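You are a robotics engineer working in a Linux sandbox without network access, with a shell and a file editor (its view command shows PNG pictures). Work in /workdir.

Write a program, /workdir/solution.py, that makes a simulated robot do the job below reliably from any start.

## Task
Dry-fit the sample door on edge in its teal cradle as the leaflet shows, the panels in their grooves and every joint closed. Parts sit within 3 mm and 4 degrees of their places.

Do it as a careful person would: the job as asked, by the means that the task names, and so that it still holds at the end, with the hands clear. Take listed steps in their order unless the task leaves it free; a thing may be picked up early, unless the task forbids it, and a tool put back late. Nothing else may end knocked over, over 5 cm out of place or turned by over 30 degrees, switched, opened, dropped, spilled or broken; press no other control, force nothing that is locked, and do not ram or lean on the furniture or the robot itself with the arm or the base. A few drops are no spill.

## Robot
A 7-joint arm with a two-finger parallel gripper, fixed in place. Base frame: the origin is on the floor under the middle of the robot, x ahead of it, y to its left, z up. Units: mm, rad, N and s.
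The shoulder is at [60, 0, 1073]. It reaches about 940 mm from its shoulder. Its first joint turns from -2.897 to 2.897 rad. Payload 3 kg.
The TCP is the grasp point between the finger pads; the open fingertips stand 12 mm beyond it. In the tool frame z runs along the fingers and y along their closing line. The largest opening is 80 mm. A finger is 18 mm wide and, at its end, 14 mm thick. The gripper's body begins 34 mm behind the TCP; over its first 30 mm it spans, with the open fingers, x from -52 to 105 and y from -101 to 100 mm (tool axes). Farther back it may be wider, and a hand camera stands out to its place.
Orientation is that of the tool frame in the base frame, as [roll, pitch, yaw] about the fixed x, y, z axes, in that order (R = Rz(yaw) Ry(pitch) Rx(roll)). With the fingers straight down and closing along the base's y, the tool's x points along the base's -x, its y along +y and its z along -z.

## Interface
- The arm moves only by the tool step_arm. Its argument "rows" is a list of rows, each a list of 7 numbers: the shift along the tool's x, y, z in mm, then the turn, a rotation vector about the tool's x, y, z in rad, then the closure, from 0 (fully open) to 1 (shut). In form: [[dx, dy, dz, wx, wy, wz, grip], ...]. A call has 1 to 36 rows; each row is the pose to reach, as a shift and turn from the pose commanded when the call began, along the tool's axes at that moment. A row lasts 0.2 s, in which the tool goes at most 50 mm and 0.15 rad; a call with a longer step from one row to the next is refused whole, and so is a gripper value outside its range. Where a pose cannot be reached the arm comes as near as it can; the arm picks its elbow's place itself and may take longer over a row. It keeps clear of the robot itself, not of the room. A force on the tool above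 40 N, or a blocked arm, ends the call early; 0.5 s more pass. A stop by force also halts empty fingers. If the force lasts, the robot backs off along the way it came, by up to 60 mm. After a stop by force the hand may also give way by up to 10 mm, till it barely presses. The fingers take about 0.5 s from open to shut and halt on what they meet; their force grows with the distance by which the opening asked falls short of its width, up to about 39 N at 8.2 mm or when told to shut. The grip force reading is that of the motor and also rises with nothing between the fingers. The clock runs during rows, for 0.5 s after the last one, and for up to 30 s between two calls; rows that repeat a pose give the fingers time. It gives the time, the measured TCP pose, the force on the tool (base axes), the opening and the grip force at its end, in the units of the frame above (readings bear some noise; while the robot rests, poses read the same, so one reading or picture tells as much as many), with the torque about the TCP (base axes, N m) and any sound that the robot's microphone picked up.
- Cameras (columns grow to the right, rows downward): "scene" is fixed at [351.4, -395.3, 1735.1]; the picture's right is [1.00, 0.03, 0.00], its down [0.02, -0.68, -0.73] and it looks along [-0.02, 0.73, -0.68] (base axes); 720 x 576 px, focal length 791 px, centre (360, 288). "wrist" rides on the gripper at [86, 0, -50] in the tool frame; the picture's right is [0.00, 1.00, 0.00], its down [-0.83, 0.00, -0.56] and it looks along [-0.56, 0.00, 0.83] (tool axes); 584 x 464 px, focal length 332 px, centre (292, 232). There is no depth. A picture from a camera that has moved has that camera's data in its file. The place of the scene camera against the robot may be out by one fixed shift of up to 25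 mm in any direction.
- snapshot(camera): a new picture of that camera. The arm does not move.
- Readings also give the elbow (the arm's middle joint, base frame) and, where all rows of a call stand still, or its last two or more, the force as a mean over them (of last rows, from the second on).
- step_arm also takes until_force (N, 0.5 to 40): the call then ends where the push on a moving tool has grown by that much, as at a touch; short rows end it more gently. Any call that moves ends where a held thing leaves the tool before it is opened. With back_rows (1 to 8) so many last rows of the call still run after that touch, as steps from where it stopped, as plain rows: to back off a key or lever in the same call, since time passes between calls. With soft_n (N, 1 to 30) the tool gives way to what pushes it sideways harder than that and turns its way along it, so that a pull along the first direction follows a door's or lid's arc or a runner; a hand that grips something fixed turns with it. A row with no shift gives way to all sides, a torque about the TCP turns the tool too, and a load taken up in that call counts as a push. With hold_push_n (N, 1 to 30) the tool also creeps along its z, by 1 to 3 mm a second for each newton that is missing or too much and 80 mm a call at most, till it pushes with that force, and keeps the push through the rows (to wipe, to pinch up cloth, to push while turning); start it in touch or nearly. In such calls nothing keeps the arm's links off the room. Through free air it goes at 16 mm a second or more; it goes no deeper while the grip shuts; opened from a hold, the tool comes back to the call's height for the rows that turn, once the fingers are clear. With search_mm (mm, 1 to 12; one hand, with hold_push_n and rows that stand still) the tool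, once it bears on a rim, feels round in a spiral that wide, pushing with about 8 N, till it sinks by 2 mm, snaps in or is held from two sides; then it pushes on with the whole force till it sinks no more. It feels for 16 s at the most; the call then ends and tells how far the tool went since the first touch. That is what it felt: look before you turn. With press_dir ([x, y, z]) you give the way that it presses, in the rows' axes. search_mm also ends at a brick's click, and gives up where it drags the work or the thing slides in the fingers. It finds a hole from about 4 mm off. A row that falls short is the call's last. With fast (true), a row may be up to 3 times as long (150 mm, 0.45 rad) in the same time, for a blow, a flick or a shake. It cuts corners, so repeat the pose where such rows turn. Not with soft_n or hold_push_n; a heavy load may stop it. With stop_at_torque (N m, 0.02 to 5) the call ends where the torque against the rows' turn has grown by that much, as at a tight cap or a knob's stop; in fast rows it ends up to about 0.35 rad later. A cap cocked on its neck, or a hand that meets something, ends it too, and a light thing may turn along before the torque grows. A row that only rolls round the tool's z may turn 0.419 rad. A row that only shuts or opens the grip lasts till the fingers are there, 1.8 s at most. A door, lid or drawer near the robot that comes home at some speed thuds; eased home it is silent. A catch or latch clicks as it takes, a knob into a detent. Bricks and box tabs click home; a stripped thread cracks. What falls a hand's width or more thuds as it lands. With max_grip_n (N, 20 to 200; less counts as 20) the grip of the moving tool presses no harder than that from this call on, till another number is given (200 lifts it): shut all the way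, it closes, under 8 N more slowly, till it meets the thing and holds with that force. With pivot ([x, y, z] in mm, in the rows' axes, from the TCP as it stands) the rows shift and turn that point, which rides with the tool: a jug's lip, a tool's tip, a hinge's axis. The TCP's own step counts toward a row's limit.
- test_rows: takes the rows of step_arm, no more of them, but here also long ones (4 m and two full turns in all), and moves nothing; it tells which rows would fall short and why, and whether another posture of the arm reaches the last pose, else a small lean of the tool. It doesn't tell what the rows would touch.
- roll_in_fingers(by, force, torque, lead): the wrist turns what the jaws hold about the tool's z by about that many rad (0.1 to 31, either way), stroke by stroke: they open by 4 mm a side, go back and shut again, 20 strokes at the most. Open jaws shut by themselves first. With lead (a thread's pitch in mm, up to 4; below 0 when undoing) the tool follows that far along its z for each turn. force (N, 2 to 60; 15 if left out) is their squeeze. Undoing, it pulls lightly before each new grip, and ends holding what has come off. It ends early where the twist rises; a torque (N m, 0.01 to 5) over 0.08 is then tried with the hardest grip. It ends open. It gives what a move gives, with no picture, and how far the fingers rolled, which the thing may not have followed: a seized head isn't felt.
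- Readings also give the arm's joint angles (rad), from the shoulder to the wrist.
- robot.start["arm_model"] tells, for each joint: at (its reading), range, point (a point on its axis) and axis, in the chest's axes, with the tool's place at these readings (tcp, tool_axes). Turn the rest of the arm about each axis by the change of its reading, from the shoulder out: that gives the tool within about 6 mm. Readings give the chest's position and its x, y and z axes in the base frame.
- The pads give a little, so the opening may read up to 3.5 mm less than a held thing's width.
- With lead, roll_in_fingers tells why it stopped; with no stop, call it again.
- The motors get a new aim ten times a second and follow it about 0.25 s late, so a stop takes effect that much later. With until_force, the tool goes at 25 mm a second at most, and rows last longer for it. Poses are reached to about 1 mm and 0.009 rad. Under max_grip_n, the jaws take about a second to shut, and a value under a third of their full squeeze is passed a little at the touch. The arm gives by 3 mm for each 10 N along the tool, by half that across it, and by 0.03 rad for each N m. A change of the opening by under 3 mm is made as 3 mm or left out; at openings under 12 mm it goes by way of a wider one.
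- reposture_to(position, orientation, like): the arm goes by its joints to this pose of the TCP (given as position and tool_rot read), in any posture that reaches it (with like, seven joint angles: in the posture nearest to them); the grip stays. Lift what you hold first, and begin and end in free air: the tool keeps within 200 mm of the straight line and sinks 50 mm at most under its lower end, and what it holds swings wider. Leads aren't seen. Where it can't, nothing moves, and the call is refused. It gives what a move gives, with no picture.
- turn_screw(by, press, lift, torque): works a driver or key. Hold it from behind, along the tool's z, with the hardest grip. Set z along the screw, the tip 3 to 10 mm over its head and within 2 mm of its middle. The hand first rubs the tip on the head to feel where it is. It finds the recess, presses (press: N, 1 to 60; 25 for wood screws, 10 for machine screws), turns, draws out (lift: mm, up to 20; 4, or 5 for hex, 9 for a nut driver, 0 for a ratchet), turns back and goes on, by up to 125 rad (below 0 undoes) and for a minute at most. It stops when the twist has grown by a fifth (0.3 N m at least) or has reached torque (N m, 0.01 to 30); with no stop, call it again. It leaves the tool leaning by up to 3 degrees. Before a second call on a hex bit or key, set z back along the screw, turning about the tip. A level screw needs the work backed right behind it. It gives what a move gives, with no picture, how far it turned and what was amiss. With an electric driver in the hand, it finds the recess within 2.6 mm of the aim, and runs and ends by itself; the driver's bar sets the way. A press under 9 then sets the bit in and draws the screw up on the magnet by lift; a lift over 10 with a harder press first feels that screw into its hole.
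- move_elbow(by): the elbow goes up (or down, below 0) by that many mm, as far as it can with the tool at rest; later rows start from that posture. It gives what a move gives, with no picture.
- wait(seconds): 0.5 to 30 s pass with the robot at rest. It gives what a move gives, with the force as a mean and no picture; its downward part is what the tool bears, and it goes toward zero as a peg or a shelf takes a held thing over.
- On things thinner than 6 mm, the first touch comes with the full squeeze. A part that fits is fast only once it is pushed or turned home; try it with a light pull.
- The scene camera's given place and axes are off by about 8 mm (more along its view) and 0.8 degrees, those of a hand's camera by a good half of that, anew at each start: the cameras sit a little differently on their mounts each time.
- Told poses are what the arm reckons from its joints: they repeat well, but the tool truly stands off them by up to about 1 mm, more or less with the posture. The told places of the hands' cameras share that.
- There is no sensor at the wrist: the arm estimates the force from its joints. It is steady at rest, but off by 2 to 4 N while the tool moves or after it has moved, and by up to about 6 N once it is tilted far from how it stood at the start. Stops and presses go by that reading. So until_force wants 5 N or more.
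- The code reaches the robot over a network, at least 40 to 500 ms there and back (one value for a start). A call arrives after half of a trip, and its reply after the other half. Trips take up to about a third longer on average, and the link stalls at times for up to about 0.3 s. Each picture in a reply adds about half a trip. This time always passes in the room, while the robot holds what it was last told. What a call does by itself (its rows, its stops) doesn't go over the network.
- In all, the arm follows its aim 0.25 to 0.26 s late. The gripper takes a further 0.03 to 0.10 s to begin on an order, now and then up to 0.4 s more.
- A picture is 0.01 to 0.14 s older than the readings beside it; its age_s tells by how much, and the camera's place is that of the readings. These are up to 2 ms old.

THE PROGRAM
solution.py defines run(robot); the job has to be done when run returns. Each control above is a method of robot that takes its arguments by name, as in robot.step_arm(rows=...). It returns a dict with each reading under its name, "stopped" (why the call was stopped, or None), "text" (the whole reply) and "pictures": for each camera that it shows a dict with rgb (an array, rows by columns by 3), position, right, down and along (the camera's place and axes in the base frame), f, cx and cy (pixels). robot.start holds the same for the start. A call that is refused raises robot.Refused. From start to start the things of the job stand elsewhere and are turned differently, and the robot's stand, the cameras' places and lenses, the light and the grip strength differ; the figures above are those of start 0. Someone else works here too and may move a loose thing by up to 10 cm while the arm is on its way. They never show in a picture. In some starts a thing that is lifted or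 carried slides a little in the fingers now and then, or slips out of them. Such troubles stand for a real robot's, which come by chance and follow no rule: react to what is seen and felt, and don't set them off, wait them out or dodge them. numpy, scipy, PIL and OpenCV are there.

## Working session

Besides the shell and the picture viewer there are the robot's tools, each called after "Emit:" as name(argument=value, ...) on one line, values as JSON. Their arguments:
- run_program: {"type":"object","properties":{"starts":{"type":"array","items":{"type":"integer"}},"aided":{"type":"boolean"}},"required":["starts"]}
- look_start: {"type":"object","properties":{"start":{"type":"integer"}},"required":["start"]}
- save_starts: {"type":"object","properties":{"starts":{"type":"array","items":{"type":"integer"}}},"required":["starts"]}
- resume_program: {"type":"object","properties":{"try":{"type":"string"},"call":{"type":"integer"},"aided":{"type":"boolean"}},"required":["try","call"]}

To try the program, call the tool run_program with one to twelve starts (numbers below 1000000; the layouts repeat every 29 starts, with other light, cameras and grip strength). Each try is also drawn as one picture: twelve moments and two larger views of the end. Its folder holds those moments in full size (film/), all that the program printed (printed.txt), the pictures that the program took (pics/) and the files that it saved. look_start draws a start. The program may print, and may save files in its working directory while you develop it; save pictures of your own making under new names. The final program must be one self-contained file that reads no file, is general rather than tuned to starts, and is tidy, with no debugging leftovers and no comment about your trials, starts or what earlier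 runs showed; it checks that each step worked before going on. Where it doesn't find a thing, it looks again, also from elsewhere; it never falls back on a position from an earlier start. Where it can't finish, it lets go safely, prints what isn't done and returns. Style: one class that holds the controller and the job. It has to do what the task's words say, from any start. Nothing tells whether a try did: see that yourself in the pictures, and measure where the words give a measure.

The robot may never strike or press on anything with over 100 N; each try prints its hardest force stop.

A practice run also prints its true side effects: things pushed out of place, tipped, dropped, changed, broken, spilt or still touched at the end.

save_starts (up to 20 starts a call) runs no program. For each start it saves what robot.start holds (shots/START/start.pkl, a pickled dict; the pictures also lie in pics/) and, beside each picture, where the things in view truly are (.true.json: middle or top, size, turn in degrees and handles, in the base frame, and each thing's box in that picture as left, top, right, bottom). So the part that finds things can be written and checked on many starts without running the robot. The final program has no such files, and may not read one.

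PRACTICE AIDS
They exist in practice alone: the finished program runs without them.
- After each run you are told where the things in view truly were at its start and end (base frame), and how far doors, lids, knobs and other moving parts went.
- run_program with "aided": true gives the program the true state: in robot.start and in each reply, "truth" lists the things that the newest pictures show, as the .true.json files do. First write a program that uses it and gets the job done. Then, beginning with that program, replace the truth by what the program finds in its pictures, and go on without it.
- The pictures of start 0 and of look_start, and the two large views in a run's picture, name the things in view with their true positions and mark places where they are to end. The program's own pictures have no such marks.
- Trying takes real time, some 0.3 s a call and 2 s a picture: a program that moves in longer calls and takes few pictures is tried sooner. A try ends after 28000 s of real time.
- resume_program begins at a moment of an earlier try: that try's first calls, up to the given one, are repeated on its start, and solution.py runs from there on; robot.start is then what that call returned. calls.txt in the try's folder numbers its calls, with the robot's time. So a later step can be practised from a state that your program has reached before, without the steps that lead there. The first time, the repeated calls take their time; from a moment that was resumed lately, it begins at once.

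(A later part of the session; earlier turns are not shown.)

```bash
cd /workdir/dev; ls -la; wc -l p*.py tail.py; cat build.sh; cat p1_geom.py
```

```text
total 548
drwxr-xr-x 3 agent agent  4096 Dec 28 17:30 .
drwxr-xr-x 8 agent agent  4096 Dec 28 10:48 ..
-rw-r--r-- 1 agent agent  2009 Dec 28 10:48 base.py
-rwxr-xr-x 1 agent agent   407 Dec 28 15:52 build.sh
drwxr-xr-x 2 agent agent  4096 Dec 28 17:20 cache
-rw-r--r-- 1 agent agent   243 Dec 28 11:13 cache.py
-rw-r--r-- 1 agent agent   503 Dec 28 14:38 cj.py
-rw-r--r-- 1 agent agent  1910 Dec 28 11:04 collect.py
-rw-r--r-- 1 agent agent   487 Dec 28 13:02 crop.py
-rw-r--r-- 1 agent agent   327 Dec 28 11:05 data.py
-rw-r--r-- 1 agent agent  1173 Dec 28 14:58 ds.py
-rw-r--r-- 1 agent agent   222 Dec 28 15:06 ed.py
-rw-r--r-- 1 agent agent  1150 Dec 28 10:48 ex1.py
-rw-r--r-- 1 agent agent   911 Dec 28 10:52 ex2.py
-rw-r--r-- 1 agent agent   467 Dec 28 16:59 heard.py
-rw-r--r-- 1 agent agent   985 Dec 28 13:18 holds.py
-rw-r--r-- 1 agent agent  1237 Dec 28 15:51 k1.txt
-rw-r--r-- 1 agent agent  1184 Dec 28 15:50 k2.txt
-rw-r--r-- 1 agent agent  2840 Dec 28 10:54 kin.py
-rw-r--r-- 1 agent agent  2253 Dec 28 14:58 kinsim.py
-rw-r--r-- 1 agent agent  1781 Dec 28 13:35 lib.py
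-rw-r--r-- 1 agent agent  1286 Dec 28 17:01 lostlib.py
-rw-r--r-- 1 agent agent  5378 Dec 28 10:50 meas.py
-rw-r--r-- 1 agent agent  5522 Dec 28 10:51 meas2.py
-rw-r--r-- 1 agent agent  1017 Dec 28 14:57 mkdoors.py
-rw-r--r-- 1 agent agent  1310 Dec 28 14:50 mkholds.py
-rw-r--r-- 1 agent agent  1382 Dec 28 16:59 mklost.py
-rw-r--r-- 1 agent agent   652 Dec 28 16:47 mkrep.py
-rw-r--r-- 1 agent agent   629 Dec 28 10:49 mont.py
-rw-r--r-- 1 agent agent  3228 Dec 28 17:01 n_search.py
-rw-r--r-- 1 agent agent 10441 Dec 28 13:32 old2_p4.txt
-rw-r--r-- 1 agent agent 30919 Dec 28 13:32 old2_p6.txt
-rw-r--r-- 1 agent agent 12316 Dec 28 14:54 old3_p4.txt
-rw-r--r-- 1 agent agent 33180 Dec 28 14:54 old3_p6.txt
-rw-r--r-- 1 agent agent 19680 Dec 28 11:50 old_p6.txt
-rw-r--r-- 1 agent agent  1200 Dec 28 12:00 ov.py
-rw-r--r-- 1 agent agent   436 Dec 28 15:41 ovs.py
-rw-r--r-- 1 agent agent  8173 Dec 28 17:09 p1_geom.py
-rw-r--r-- 1 agent agent  6825 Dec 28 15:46 p2_arm.py
-rw-r--r-- 1 agent agent  9560 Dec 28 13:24 p3_old.txt
-rw-r--r-- 1 agent agent  9657 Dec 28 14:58 p3_vis.py
-rw-r--r-- 1 agent agent 15940 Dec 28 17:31 p4_find.py
-rw-r--r-- 1 agent agent  3974 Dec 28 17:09 p5_grasp.py
-rw-r--r-- 1 agent agent 34268 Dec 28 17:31 p6_job.py
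-rw-r--r-- 1 agent agent  2673 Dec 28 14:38 replay.py
-rw-r--r-- 1 agent agent   114 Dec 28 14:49 s1.txt
-rw-r--r-- 1 agent agent   111 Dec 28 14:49 s2.txt
-rw-r--r-- 1 agent agent   451 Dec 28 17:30 showl.py
-rw-r--r-- 1 agent agent  2349 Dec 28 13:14 slips.py
-rw-r--r-- 1 agent agent   982 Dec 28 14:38 states.py
-rw-r--r-- 1 agent agent   774 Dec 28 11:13 t1.py
-rw-r--r-- 1 agent agent   516 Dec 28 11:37 t10.py
-rw-r--r-- 1 agent agent   807 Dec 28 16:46 t104.py
-rw-r--r-- 1 agent agent   249 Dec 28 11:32 t11.py
-rw-r--r-- 1 agent agent   981 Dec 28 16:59 t110.py
-rw-r--r-- 1 agent agent   957 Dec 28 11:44 t12.py
-rw-r--r-- 1 agent agent   570 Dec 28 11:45 t13.py
-rw-r--r-- 1 agent agent   418 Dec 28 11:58 t14.py
-rw-r--r-- 1 agent agent   260 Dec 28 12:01 t15.py
-rw-r--r-- 1 agent agent   962 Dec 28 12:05 t16.py
-rw-r--r-- 1 agent agent   904 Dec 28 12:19 t17.py
-rw-r--r-- 1 agent agent   957 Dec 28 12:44 t18.py
-rw-r--r-- 1 agent agent   993 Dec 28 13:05 t19.py
-rw-r--r-- 1 agent agent  1214 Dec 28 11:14 t2.py
-rw-r--r-- 1 agent agent  1205 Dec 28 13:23 t20.py
-rw-r--r-- 1 agent agent   632 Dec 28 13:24 t21.py
-rw-r--r-- 1 agent agent   639 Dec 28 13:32 t22.py
-rw-r--r-- 1 agent agent   950 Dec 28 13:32 t23.py
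-rw-r--r-- 1 agent agent  1453 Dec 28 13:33 t24.py
-rw-r--r-- 1 agent agent   256 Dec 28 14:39 t25.py
-rw-r--r-- 1 agent agent   790 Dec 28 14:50 t26.py
-rw-r--r-- 1 agent agent  1410 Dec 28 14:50 t27.py
-rw-r--r-- 1 agent agent   308 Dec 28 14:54 t28.py
-rw-r--r-- 1 agent agent  1887 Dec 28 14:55 t29.py
-rw-r--r-- 1 agent agent  2063 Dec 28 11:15 t3.py
-rw-r--r-- 1 agent agent   897 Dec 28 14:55 t30.py
-rw-r--r-- 1 agent agent  1565 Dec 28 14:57 t31.py
-rw-r--r-- 1 agent agent   852 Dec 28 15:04 t32.py
-rw-r--r-- 1 agent agent   712 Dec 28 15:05 t33.py
-rw-r--r-- 1 agent agent  1335 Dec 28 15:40 t34.py
-rw-r--r-- 1 agent agent  1528 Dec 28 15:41 t35.py
-rw-r--r-- 1 agent agent   803 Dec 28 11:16 t4.py
-rw-r--r-- 1 agent agent   956 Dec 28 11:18 t5.py
-rw-r--r-- 1 agent agent  1208 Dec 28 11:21 t6.py
-rw-r--r-- 1 agent agent  1235 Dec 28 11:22 t7.py
-rw-r--r-- 1 agent agent  1863 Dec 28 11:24 t8.py
-rw-r--r-- 1 agent agent  1157 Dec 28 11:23 t9.py
-rw-r--r-- 1 agent agent  2452 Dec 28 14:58 tail.py
-rw-r--r-- 1 agent agent   638 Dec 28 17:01 tl.py
-rw-r--r-- 1 agent agent   956 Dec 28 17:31 tl2.py
-rw-r--r-- 1 agent agent  1207 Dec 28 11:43 tr.py
-rw-r--r-- 1 agent agent  1564 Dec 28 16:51 tsw.py
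-rw-r--r-- 1 agent agent   811 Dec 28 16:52 tsw2.py
-rw-r--r-- 1 agent agent  1552 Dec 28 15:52 x_drop.py
  199 p1_geom.py
  128 p2_arm.py
  181 p3_vis.py
  277 p4_find.py
   73 p5_grasp.py
  666 p6_job.py
   54 tail.py
 1578 total
#!/bin/bash
cd /workdir/dev; python - $1 <<'P'
import sys,glob,ast,zlib,base64
s=''.join(open(f).read() for f in sorted(glob.glob('p[0-9]_*.py')))+''.join(open(f).read() for f in ['tail.py']+sys.argv[1:])
ast.parse(s)
open('../solution.py','w').write(s+f"import zlib,base64\n_SRC=zlib.decompress(base64.b64decode({base64.b64encode(zlib.compress(s.encode()))!r})).decode()\n")
print(s.count('\n'),'lines')
P
"""Dry-fits the sample door in its cradle, in the order of the leaflet.

Poses are 4x4 matrices in mm. The kit frame has its origin on the board under the middle of the
cradle, x along the door (to the right, seen from the robot), y away from the robot and z up.
The frames of the parts lie as the kit frame does when the part stands in the door.
"""
from contextlib import suppress
from functools import cache
from itertools import islice, product
from types import SimpleNamespace

import cv2
import numpy as np
from scipy.sparse.csgraph import dijkstra
from scipy.spatial import ConvexHull
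from scipy.spatial.transform import Rotation


# ---------------------------------------------------------------- poses

def shift(x=0.0, y=0.0, z=0.0):
    pose = np.eye(4)
    pose[:3, 3] = x, y, z
    return pose


def turn(x=0.0, y=0.0, z=0.0):
    """Rotation by a rotation vector given in degrees."""
    pose = np.eye(4)
    pose[:3, :3] = cv2.Rodrigues(np.radians([x, y, z], dtype=float))[0]
    return pose


def from_twist(twist):
    return shift(*twist[:3]) @ turn(*np.degrees(twist[3:]))


def to_twist(pose):
    return np.r_[pose[:3, 3], Rotation.from_matrix(pose[:3, :3]).as_rotvec()]


def inv(pose):
    return np.linalg.inv(pose)


def apply(pose, points):
    return np.asarray(points, float) @ pose[:3, :3].T + pose[:3, 3]


def apart(a, b):
    """Distance in mm and angle in degrees between two poses."""
    twist = to_twist(inv(a) @ b)
    return np.linalg.norm(twist[:3]), np.degrees(np.linalg.norm(twist[3:]))


# ---------------------------------------------------------------- shapes

def prism(outline, low, high, axis):
    """Corners and edges of an outline drawn out along an axis."""
    n = len(outline)
    corners = np.array([np.insert(np.array(p, float), axis, t) for t in (low, high) for p in outline])
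    pairs = [(k + i, k + (i + 1) % n) for k in (0, n) for i in range(n)] + [(i, i + n) for i in range(n)]
    return corners, corners[np.array(pairs)]


def block(x0, x1, y0, y1, z0, z1):
    return prism([(y0, z0), (y1, z0), (y1, z1), (y0, z1)], x0, x1, 0)


def tongue(x0, x1, heights):
    """Corners and edges of a 6 mm plate through these heights; at its tips it is chamfered."""
    rings = np.array([[(x1 - inset, y, z), (x0 + inset, y, z), (x0 + inset, -y, z), (x1 - inset, -y, z)]
                      for z in heights for inset, y in [(3, 1.8) if abs(z) > 62 else (0, 3)]], float)
    pairs = (rings[[0, -1]], np.roll(rings[[0, -1]], 1, 1)), (rings[:-1], rings[1:])
    return rings.reshape(-1, 3), np.concatenate([np.stack(pair, 2).reshape(-1, 2, 3) for pair in pairs])


def make_shape(prisms, spacing=3.0):
    """Points along the edges for fitting, hull planes for hiding and boxes for keeping clear."""
    points, directions, numbers = [], [], []
    for number, (a, b) in enumerate(np.concatenate([edges for _, edges in prisms])):
        length = np.linalg.norm(b - a)
        n = int(min(length / spacing, 12 + length / (3 * spacing)))
        points += [a + (b - a) * (i + 0.5) / n for i in range(n)]
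        directions += [(b - a) / length] * n
        numbers += [number] * n
    bounds = np.array([(corners.min(0), corners.max(0)) for corners, _ in prisms])
    return SimpleNamespace(
        points=np.array(points), directions=np.array(directions), numbers=np.array(numbers),
        corners=[corners for corners, _ in prisms],
        hulls=[np.unique(ConvexHull(corners).equations.round(5), axis=0) for corners, _ in prisms],
        box_poses=np.array([shift(*middle) for middle in bounds.mean(1)]),
        box_halves=(bounds[:, 1] - bounds[:, 0]) / 2)


def grooved_outline(low_groove, high_groove, mouth):
    """Section (width, thickness) of a stile or rail."""
    plain = [(22.5, -9.5), (22.5, 9.5)]
    grooved = [(22.5, -9.5), (22.5, -mouth), (12.5, -3.3), (12.5, 3.3), (22.5, mouth), (22.5, 9.5)]
    return (grooved if high_groove else plain) + [(-w, -t) for w, t in (grooved if low_groove else plain)]


def stile_shape(groove_up, ends_only=False):
    corners, edges = prism([(t, w) for w, t in grooved_outline(not groove_up, groove_up, 4.45)], -160, 160, 0)
    return make_shape([(corners, edges[edges[:, 0, 0] == edges[:, 1, 0]] if ends_only else edges)], 2.0)


def rail_shape(two_grooves):
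    tenons = [tongue(-12.5 if two_grooves else -22.5, 12.5, end * np.array([55, 61.5, 64.5])) for end in (-1, 1)]
    return make_shape([prism(grooved_outline(two_grooves, True, 3.3), -55, 55, 2)] + tenons)


def slots(places, half_length, height):
    return [block(x - half_length, x + half_length, y + side * 3.3, y + side * 18, 0, height)
            for x, y in places for side in (-1, 1)]


def cradle():
    prisms = [block(-185, 185, -45, 45, 0, CRADLE_FLOOR)]
    for end in (-1, 1):
        prisms.append(prism([(end * 160.6, CRADLE_FLOOR), (end * 178, CRADLE_FLOOR), (end * 178, 90),
                             (end * 166.6, 90), (end * 160.6, 69)], -16, 16, 1))
        for side in (-1, 1):
            prisms.append(prism([(side * 10.2, CRADLE_FLOOR), (side * 24, CRADLE_FLOOR), (side * 24, 34),
                                 (side * 13, 34)], end * 95, end * 160, 0))
    return prisms


def leaflet_shape():
    """The sheet leans back by 30 degrees from its foot."""
    shape = make_shape([prism([(0, 0), (1, 0), (153.5, 264), (152.5, 264)], -210, 210, 0)])
    shape.box_poses, shape.box_halves = np.array([turn(x=-30) @ shift(z=152.5)]), np.array([[210, 0.5, 152.5]])
    return shape


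def finger_shape(gap):
    outlines = ([(0, 11), (14, 11), (14, -6), (0, -6)], [(8, -6), (15, -3), (26, -22), (26, -36), (18, -36), (18, -22)])
    return make_shape([prism([(side * (gap / 2 + y), z) for y, z in outline], -9.5, 9.5, 0)
                       for side in (-1, 1) for outline in outlines])


def pad_shape():
    """The straight edges that the hand camera sees of the open fingers' dark pads."""
    right = np.array([[(8.65, 42, 9.5), (8.65, 48, 9.5)], [(8.65, 49.4, -4.6), (8.65, 49.4, 7.5)],
                      [(-8.65, 42, -5.65), (-8.65, 47.5, -5.65)], [(-7, 48.45, -5.65), (7, 48.45, -5.65)]])
    edges = np.concatenate([right, right * [1, -1, 1]])
    shape = make_shape([(edges.reshape(-1, 3), edges)], 0.6)
    shape.hulls = []
    return shape


CRADLE_FLOOR = 10.0
STILE_TOP = CRADLE_FLOOR + 45
MIDDLE = STILE_TOP + 55
HOLDER_HEIGHT = 11.0
PARTS = {"stile": 2, "rail": 3, "panel": 2}
HALF_SIZES = {"stile": np.array([160, 9.5, 22.5]), "rail": np.array([22.5, 9.5, 55]), "panel": np.array([55.2, 3, 64.5])}
HALF_TURNS = [np.eye(4), turn(z=180), turn(x=180), turn(y=180)]
RAIL_HOLDERS = [(-270, -60), (-360, -60), (-270, 50)]
PANEL_STANDS = [(310, -60), (310, 50)]
BOARD = [block(-440, 440, -160, 160, -12, 0)]
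SLOTS = slots(RAIL_HOLDERS, 29.6, HOLDER_HEIGHT) + slots(PANEL_STANDS, 49.3, 33)
SHAPES = {
    "kit": make_shape(BOARD + cradle() + SLOTS),
    "board": make_shape(BOARD),
    "cradle": make_shape(cradle()),
    "slots": make_shape(SLOTS),
    "pads": pad_shape(),
    "table": make_shape([block(-900, 900, -300, 700, -60, -12)]),
    "leaflet": leaflet_shape(),
    "bottom stile": stile_shape(True),
    "top stile": stile_shape(False),
    "stile ends": stile_shape(False, ends_only=True),
    "end rail": rail_shape(False),
    "mid rail": rail_shape(True),
    "rail": make_shape([block(-22.5, 22.5, -9.5, 9.5, -55, 55), block(-12.5, 12.5, -2.5, 2.5, -64, 64)]),
    "panel": make_shape([tongue(-55.2, 55.2, (-64.5, -61.5, 61.5, 64.5))], 1.0),
}


def body(kind, pose, sigma=None):
    """A thing in the scene; `step` is the step of the leaflet that it fulfils."""
    return SimpleNamespace(kind=kind, pose=pose, sigma=sigma, step=None, nudged=False)


def family(kind):
    return kind.split()[-1]


def same_poses(kind, pose):
    """The poses in which a part looks the same as in this one."""
    turns = HALF_TURNS[:2] if "stile" in kind else HALF_TURNS[::2] if kind == "end rail" else HALF_TURNS
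    return [pose @ half_turn for half_turn in turns]


def top_up(part):
    """Of the poses that look the same, gives a part the one that is most upright."""
    part.pose = max(same_poses(part.kind, part.pose), key=lambda pose: pose[2, 2])
```

```bash
cd /workdir/dev; cat p2_arm.py p3_vis.py
```

```text
# ---------------------------------------------------------------- kinematics

LEAST_ROOM = 0.1
ELBOW_LIMIT = -30.0     # the arm stops for its own body when the elbow goes farther back


def arm_model(start):
    model = start["arm_model"]
    chest = shift(*start["chest position"])
    chest[:3, :3] = np.array(start["chest axes"]).T
    tool = shift(*model["tcp"])
    tool[:3, :3] = Rotation.from_matrix(np.array(model["tool_axes"]).T).as_matrix()
    axes = np.array(model["axis"]) @ chest[:3, :3].T
    axes /= np.linalg.norm(axes, axis=1, keepdims=True)
    low, high = np.array(model["range"]).T
    return SimpleNamespace(at=np.array(model["at"]), low=low, high=high, points=apply(chest, model["point"]),
                           axes=axes, cross=np.array([np.cross(np.eye(3), a) for a in axes]), tool=chest @ tool)


def forward(arm, joints):
    """Tool poses, joint points and joint axes for rows of joint angles."""
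    chain = np.tile(np.eye(4), (len(joints), 1, 1))
    points, axes = [], []
    for j, cross in enumerate(arm.cross):
        points.append(chain[:, :3, :3] @ arm.points[j] + chain[:, :3, 3])
        axes.append(chain[:, :3, :3] @ arm.axes[j])
        angle = (joints[:, j] - arm.at[j])[:, None, None]
        chain[:, :3, :3] = chain[:, :3, :3] @ (np.eye(3) + np.sin(angle) * cross + (1 - np.cos(angle)) * cross @ cross)
        chain[:, :3, 3] = points[-1] - chain[:, :3, :3] @ arm.points[j]
    return chain @ arm.tool, np.stack(points, 1), np.stack(axes, 1)


def solve_joints(arm, poses, joints, steps=40, relax=0.3):
    """Damped least squares that also eases away from the joint limits; gives joints and which ones arrived."""
    for step in range(steps):
        tool, points, axes = forward(arm, joints)
        spin = Rotation.from_matrix(poses[..., :3, :3] @ tool[:, :3, :3].transpose(0, 2, 1)).as_rotvec()
        error = np.c_[(poses[..., :3, 3] - tool[:, :3, 3]) / 300, spin][..., None]
        jac_t = np.concatenate([np.cross(axes, tool[:, None, :3, 3] - points) / 300, axes], 2)
        jac = jac_t.transpose(0, 2, 1)
        ease = np.exp((arm.low - joints) / 0.25) - np.exp((joints - arm.high) / 0.25)
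        ease[:, 2] -= 0.15 * joints[:, 2]
        ease[:, 4] -= 0.03 * joints[:, 4]
        forwards = np.cross(axes[:, :3], points[:, 3:4] - points[:, :3])[..., 0] / 300
        ease[:, :3] += forwards * np.minimum(np.exp((ELBOW_LIMIT - points[:, 3:4, 0]) / 60), 2)
        ease = ease[..., None] * relax * (step < steps - 8)
        change = (jac_t @ np.linalg.solve(jac @ jac_t + 1e-3 * np.eye(6), error - jac @ ease) + ease)[..., 0]
        change /= np.maximum(1, np.abs(change).max(1, keepdims=True) / 0.4)
        joints = np.clip(joints + change, arm.low, arm.high)
    return joints, np.linalg.norm(error[..., 0], axis=1) < 0.002


def joint_room(arm, joints):
    """The least distance to a joint limit, the stretched elbow or the robot's body, in rad.

    With the wrist nearly straight its rolling joints swing wide, so they need more room.
    """
    room = np.minimum(joints - arm.low, arm.high - joints)
    room[:, [4, 6]] -= 0.5 * np.exp(-(joints[:, 5:6] / 0.3) ** 2)
    elbow = (forward(arm, joints)[1][:, 2:4, 0] - ELBOW_LIMIT) / 200
    return np.c_[room, joints[:, 3] - 0.45, elbow + [0.1, 0]].min(1)


def postures(arm, pose, near):
    """Elbow-up joint angles that reach the pose, the roomiest and closest to `near` first."""
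    reach = pose[:3, 3] - arm.points[0]
    heading = np.arctan2(reach[1], reach[0])
    seeds = [near] + [[heading - 0.8 * swing, 0.5, swing, 1.8, twist, 0.8 - abs(twist) / 4, roll]
                      for swing, twist, roll in product((-1.0, 0.0, 1.0), (0.0, 2.2, -2.2), (-2.6, -0.8, 1.0))]
    joints, arrived = solve_joints(arm, pose, np.array(seeds))
    room = joint_room(arm, joints)
    heights = forward(arm, joints)[1][:, :, 2]
    elbow_up = (heights[:, 3] > (heights[:, 1] + heights[:, 5]) / 2 + 20) & (np.abs(joints[:, 2]) < 1.6)
    cost = 0.06 * np.abs(joints - near).sum(1) - 3 * np.minimum(room, 0.5) + 0.1 * np.abs(joints[:, 4])
    return [joints[i] for i in np.argsort(cost) if arrived[i] and elbow_up[i] and room[i] > LEAST_ROOM]


# ---------------------------------------------------------------- keeping clear

def boxes(bounds):
    """Poses and half sizes of boxes given as (x0, x1, y0, y1, z0, z1)."""
    bounds = np.array(bounds, float).reshape(-1, 3, 2)
    return np.array([shift(*middle) for middle in bounds.mean(2)]), np.ptp(bounds, axis=2) / 2


def boxes_of(bodies):
    return (np.concatenate([b.pose @ SHAPES[b.kind].box_poses for b in bodies]),
            np.concatenate([SHAPES[b.kind].box_halves for b in bodies]))


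def finger_boxes(gap):
    steps = [(0, 14, -6, 11.5), (4, 21, -14, -6), (8, 26, -36, -14)]
    return boxes([(-9, 9, side * (gap / 2 + y0), side * (gap / 2 + y1), z0, z1)
                  for side in (-1, 1) for y0, y1, z0, z1 in steps])


def hand_boxes():
    poses, halves = boxes([(-21, 21, -101, 101, -50, -34), (-26, 26, -101, 101, -70, -50),
                           (-31, 31, -102, 102, -108, -70), (-52, -28, -17, 17, -84, -44),
                           (30, 90, -13, 13, -105, -70), (-65, 65, -65, 65, -230, -108)])
    return np.concatenate([poses, [shift(91, 0, -66) @ turn(y=-34)]]), np.concatenate([halves, [[14, 14, 14]]])


def clearance(poses, moving, fixed):
    """For each pose of a set of moving boxes, their least gap to the fixed boxes (below 0: overlap)."""
    (own, a), (others, b) = moving, fixed
    relative = inv(others) @ (np.reshape(poses, (-1, 1, 4, 4)) @ own)[:, :, None]
    rot, t = relative[..., :3, :3], relative[..., :3, 3:]
    size, a, b = np.abs(rot), a[:, None, None, :], b[:, :, None]
    faces = np.maximum(np.abs(t[..., 0]) - b[..., 0] - (size * a).sum(-1),
                       np.abs((rot * t).sum(-2)) - a[..., 0, :] - (size * b).sum(-2))
    one, two = [1, 2, 0], [2, 0, 1]
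    edges = (np.abs(t[..., two, :] * rot[..., one, :] - t[..., one, :] * rot[..., two, :])
             - b[..., one, :] * size[..., two, :] - b[..., two, :] * size[..., one, :]
             - a[..., one] * size[..., two] - a[..., two] * size[..., one]) / np.sqrt(np.maximum(1 - rot ** 2, 1e-4))
    return np.maximum(faces.max(-1), np.where(size < 0.999, edges, -np.inf).max((-1, -2))).min((1, 2))


def gap_between(bodies, others):
    return clearance(np.eye(4), boxes_of(bodies), boxes_of(others))[0]


def link_clearance(points, fixed):
    """The same for the forearm and the wrist, given the joint points of each posture."""
    balls = np.stack([points[:, 3], (points[:, 3] + points[:, 5]) / 2, points[:, 5]], 1)
    local = np.einsum("mij,nkj->nkmi", inv(fixed[0])[:, :3], np.dstack([balls, np.ones(balls.shape[:2])]))
    return np.linalg.norm(np.maximum(np.abs(local) - fixed[1], 0), axis=-1).min((1, 2)) - 70

# ---------------------------------------------------------------- pictures

FIXED = [1e-3] * 6
ARM_SIGMA = [0.7, 0.7, 0.7, 0.1, 0.1, 0.1]
MOUNT_SIGMA = [8, 8, 8, 0.45, 0.45, 0.45]
KIT = body("kit", np.eye(4), FIXED)


def make_view(picture, frame, tool=None, gap=80.0, mount=np.eye(4)):
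    """A picture with its camera, in the given frame; with the tool's pose, the fingers count as hiding things."""
    told = shift(*picture["position"])
    axes = np.array([picture["right"], picture["down"], picture["along"]]).T
    told[:3, :3] = Rotation.from_matrix(axes).as_matrix()
    told = inv(frame) @ told
    return SimpleNamespace(
        image=cv2.GaussianBlur(picture["rgb"].astype(np.float32), (0, 0), 0.6), focal=picture["f"],
        centre=np.array([picture["cx"], picture["cy"]]) - 0.5, told=told, error=np.eye(4), mount=mount,
        camera=told @ mount, tool=tool, fingers=None if tool is None else finger_shape(gap), tints=None)


def true_tool(view):
    return view.told @ view.error @ inv(view.told) @ view.tool


def project(view, points):
    local = apply(inv(view.camera), points)
    return local[..., :2] / np.maximum(local[..., 2:], 1.0) * view.focal + view.centre


def in_frame(view, pixels, border=3):
    return ((pixels > border) & (pixels < 2 * view.centre - border)).all(-1)


def sample(image, pixels):
    return cv2.remap(image, pixels.astype(np.float32), None, cv2.INTER_LINEAR, borderMode=cv2.BORDER_REPLICATE)


def hidden(view, points, bodies):
    """Which of the points lie behind a body or a finger."""
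    covered = np.zeros(len(points), bool)
    solids = [(SHAPES[b.kind], b.pose, 0.2) for b in bodies]
    if view.fingers:
        solids.append((view.fingers, true_tool(view), -1.5))
    for shape, pose, shrink in solids:
        eye = apply(inv(pose), view.camera[:3, 3])
        rays = (points - view.camera[:3, 3]) @ pose[:3, :3]
        for planes in shape.hulls:
            slope = planes[:, :3] @ rays.T + 1e-9
            crossing = -(planes[:, :3] @ eye + planes[:, 3] + shrink)[:, None] / slope
            enter = np.where(slope < 0, crossing, 0).max(0)
            covered |= np.maximum(enter, 0) < np.where(slope > 0, crossing, 1).min(0).clip(None, 1)
    return covered


def find_edges(view, thing, bodies, reach):
    """For each visible edge point of a body, the offset in pixels to the likeliest edge in the picture."""
    shape = SHAPES[thing.kind]
    points = apply(thing.pose, shape.points)
    pixels = project(view, points)
    keep = np.flatnonzero(in_frame(view, pixels, reach + 2))
    if thing.kind != "pads":
        keep = keep[~hidden(view, points[keep], bodies)]
    if len(keep) < 5:
        return None
    points, pixels, numbers = points[keep], pixels[keep], shape.numbers[keep]
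    along = project(view, points + shape.directions[keep] @ thing.pose[:3, :3].T) - pixels
    normals = along[:, ::-1] * [1, -1] / (np.linalg.norm(along, axis=1, keepdims=True) + 1e-9)
    steps = np.arange(-reach - 1.5, reach + 1.51, 0.5)
    colours = sample(view.image, pixels[:, None] + steps[:, None] * normals[:, None])
    slopes = (colours[:, 2:] - colours[:, :-2]) / (colours[:, 2:] + colours[:, :-2] + 80).mean(2, keepdims=True)
    same = (numbers[1:] == numbers[:-1])[:, None, None]
    pooled = slopes.copy()
    pooled[1:] += np.where(same, slopes[:-1], slopes[1:])
    pooled[:-1] += np.where(same, slopes[1:], slopes[:-1])
    contrast = np.linalg.norm(pooled - 0.5 * pooled.mean(2, keepdims=True), axis=2)
    left, middle, right = contrast[:, :-2], contrast[:, 1:-1], contrast[:, 2:]
    offsets = steps[2:-2] + 0.25 * (left - right) / np.minimum(left - 2 * middle + right, -1e-9)
    strength = np.where((middle > left) & (middle >= right), middle ** 2 / (middle ** 2 + 0.05 ** 2), 0)
    best = (strength * np.exp(-0.5 * (steps[2:-2] / (0.8 * reach + 0.5)) ** 2)).argmax(1)
    rows = np.arange(len(best))
    return SimpleNamespace(points=points, normals=normals, offsets=np.clip(offsets[rows, best], -reach - 1, reach + 1),
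                           strength=strength[rows, best], scale=np.linalg.norm(along, axis=1))


def fit(views, things, others, reaches, settle=False, mounting=False):
    """Moves the things until their edges lie on those of the pictures.

    Each thing carries `sigma`, how far it may shift (mm) and turn (degrees) along its own axes.
    With `settle` each view's `error` (of the told arm pose) is fitted too, with `mounting` their common `mount`.
    """
    sigma = np.array([t.sigma for t in things] + [ARM_SIGMA if settle else FIXED] * len(views)
                     + [MOUNT_SIGMA if mounting else FIXED], float)
    sigma[:, 3:] = np.radians(sigma[:, 3:])
    prior = 1 / sigma.ravel() ** 2
    anchors = [inv(t.pose) for t in things]
    for reach in reaches:
        rows, matches = [], []
        for k, view in enumerate(views):
            for i, thing in enumerate(things + ([body("pads", true_tool(view))] if mounting else [])):
                found = find_edges(view, thing, things + others, reach)
                if found is None:
                    continue
                local = apply(inv(view.camera), found.points)
                pull = np.c_[found.normals, -(found.normals * local[:, :2]).sum(1) / local[:, 2]]
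                pull *= view.focal / local[:, 2:]
                jac = np.zeros((len(pull), len(sigma), 6))
                jac[:, -1] = -np.c_[pull, np.cross(local, pull)]
                if i < len(things):
                    pull = pull @ view.camera[:3, :3].T @ thing.pose[:3, :3]
                    jac[:, i] = np.c_[pull, np.cross(apply(inv(thing.pose), found.points), pull)]
                    jac[:, len(things) + k] = jac[:, -1]
                rows.append(jac.reshape(len(pull), -1))
                matches.append((found.offsets, found.strength))
        if not rows:
            return
        jac, (offsets, strength) = np.concatenate(rows), np.hstack(matches)
        drift = np.concatenate([to_twist(a @ t.pose) for a, t in zip(anchors, things)]
                               + [to_twist(v.error) * settle for v in views] + [to_twist(views[0].mount) * mounting])
        step = np.zeros(len(prior))
        for scale in np.array([0.6, 0.4, 0.3, 0.25]) * reach:
            weights = 0.1 * strength / (1 + ((offsets - jac @ step) / scale) ** 2) / min(scale, 0.6) ** 2
            step = np.linalg.solve(jac.T * weights @ jac + np.diag(prior), jac.T @ (weights * offsets) - prior * drift)
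        changes = [from_twist(twist) for twist in step.reshape(-1, 6)]
        for thing, change in zip(things, changes):
            thing.pose = thing.pose @ change
        for view, change in zip(views, changes[len(things):]):
            if settle or mounting:
                view.error, view.mount = view.error @ change, view.mount @ changes[-1]
                view.camera = view.told @ view.error @ view.mount


def edge_support(views, thing, others, slack=1.0):
    """The share of a body's visible edges that the pictures confirm, the near ones counting more; and their points."""
    found = list(filter(None, (find_edges(view, thing, [thing] + others, 2.5 * slack) for view in views)))
    if not found:
        return 0.0, 0
    hits = np.concatenate([f.strength * np.exp(-0.5 * (f.offsets / slack) ** 2) for f in found])
    return np.average(hits, weights=np.concatenate([f.scale ** 2 + 1e-6 for f in found])), len(hits)


def plan_view(view, image, plane, xs, ys):
    """The image as seen square on to a plane, and where it is valid."""
    pixels = project(view, apply(plane, np.stack(np.broadcast_arrays(xs, ys[:, None], 0.0), -1)))
    return sample(image, pixels), in_frame(view, pixels)


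def find_cradle(view, shoulder, height):
    """Score and rough kit pose of the teal bar that best matches the cradle's base."""
    red, green, blue = np.log(view.image + 8).transpose(2, 0, 1)
    tint = (green + blue) / 2 - red
    tint -= np.clip(np.percentile(tint, 75), -0.1, 0.1)
    teal = np.clip((tint - 0.12) / 0.15, 0, 1) * np.clip((0.25 - np.abs(green - blue)) / 0.1, 0, 1)
    xs, ys = np.arange(-700, 701, 5.0), np.arange(250, 951, 5.0)
    best = (-1.0, None)
    for angle in range(-180, 0, 3):
        plane = shift(shoulder[0], shoulder[1], height) @ turn(z=angle)
        seen, valid = plan_view(view, teal.astype(np.float32), plane @ shift(z=CRADLE_FLOOR), xs, ys)
        inner, outer = (cv2.boxFilter(seen * valid, -1, size, normalize=False) for size in ((73, 17), (93, 37)))
        score = inner / (73 * 17) - 1.5 * (outer - inner) / (93 * 37 - 73 * 17)
        row, column = np.unravel_index(score.argmax(), score.shape)
        if score[row, column] > best[0]:
            best = (score[row, column], plane @ shift(xs[column], ys[row]))
    return best


def mount_from_pads(views):
    """A first guess of the hand camera's mounting error, from where the open fingers' pads show."""
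    grey = np.log(np.mean([view.image.mean(2) for view in views], 0) + 20)
    points = SHAPES["pads"].points[::2]
    inward = np.sign(points[:, 1:2]) * [0, 44.5, 0] + [5, 0, -3] - points
    inward *= 1.3 / np.linalg.norm(inward, axis=1, keepdims=True)
    shifts = np.array(list(product(np.arange(-18, 18.1), np.arange(-18, 18.1), np.arange(-24, 24.1, 2))))
    view = views[0]
    levels = []
    for side in (points - inward, points + inward):
        local = apply(inv(view.told) @ view.tool, side)[:, None] - shifts
        pixels = local[..., :2] / local[..., 2:] * view.focal + view.centre
        levels.append(np.hstack([sample(grey, part) for part in np.array_split(pixels, 2, 1)]))
    return shift(*shifts[np.tanh(2 * (levels[0] - levels[1])).mean(0).argmax()])
```

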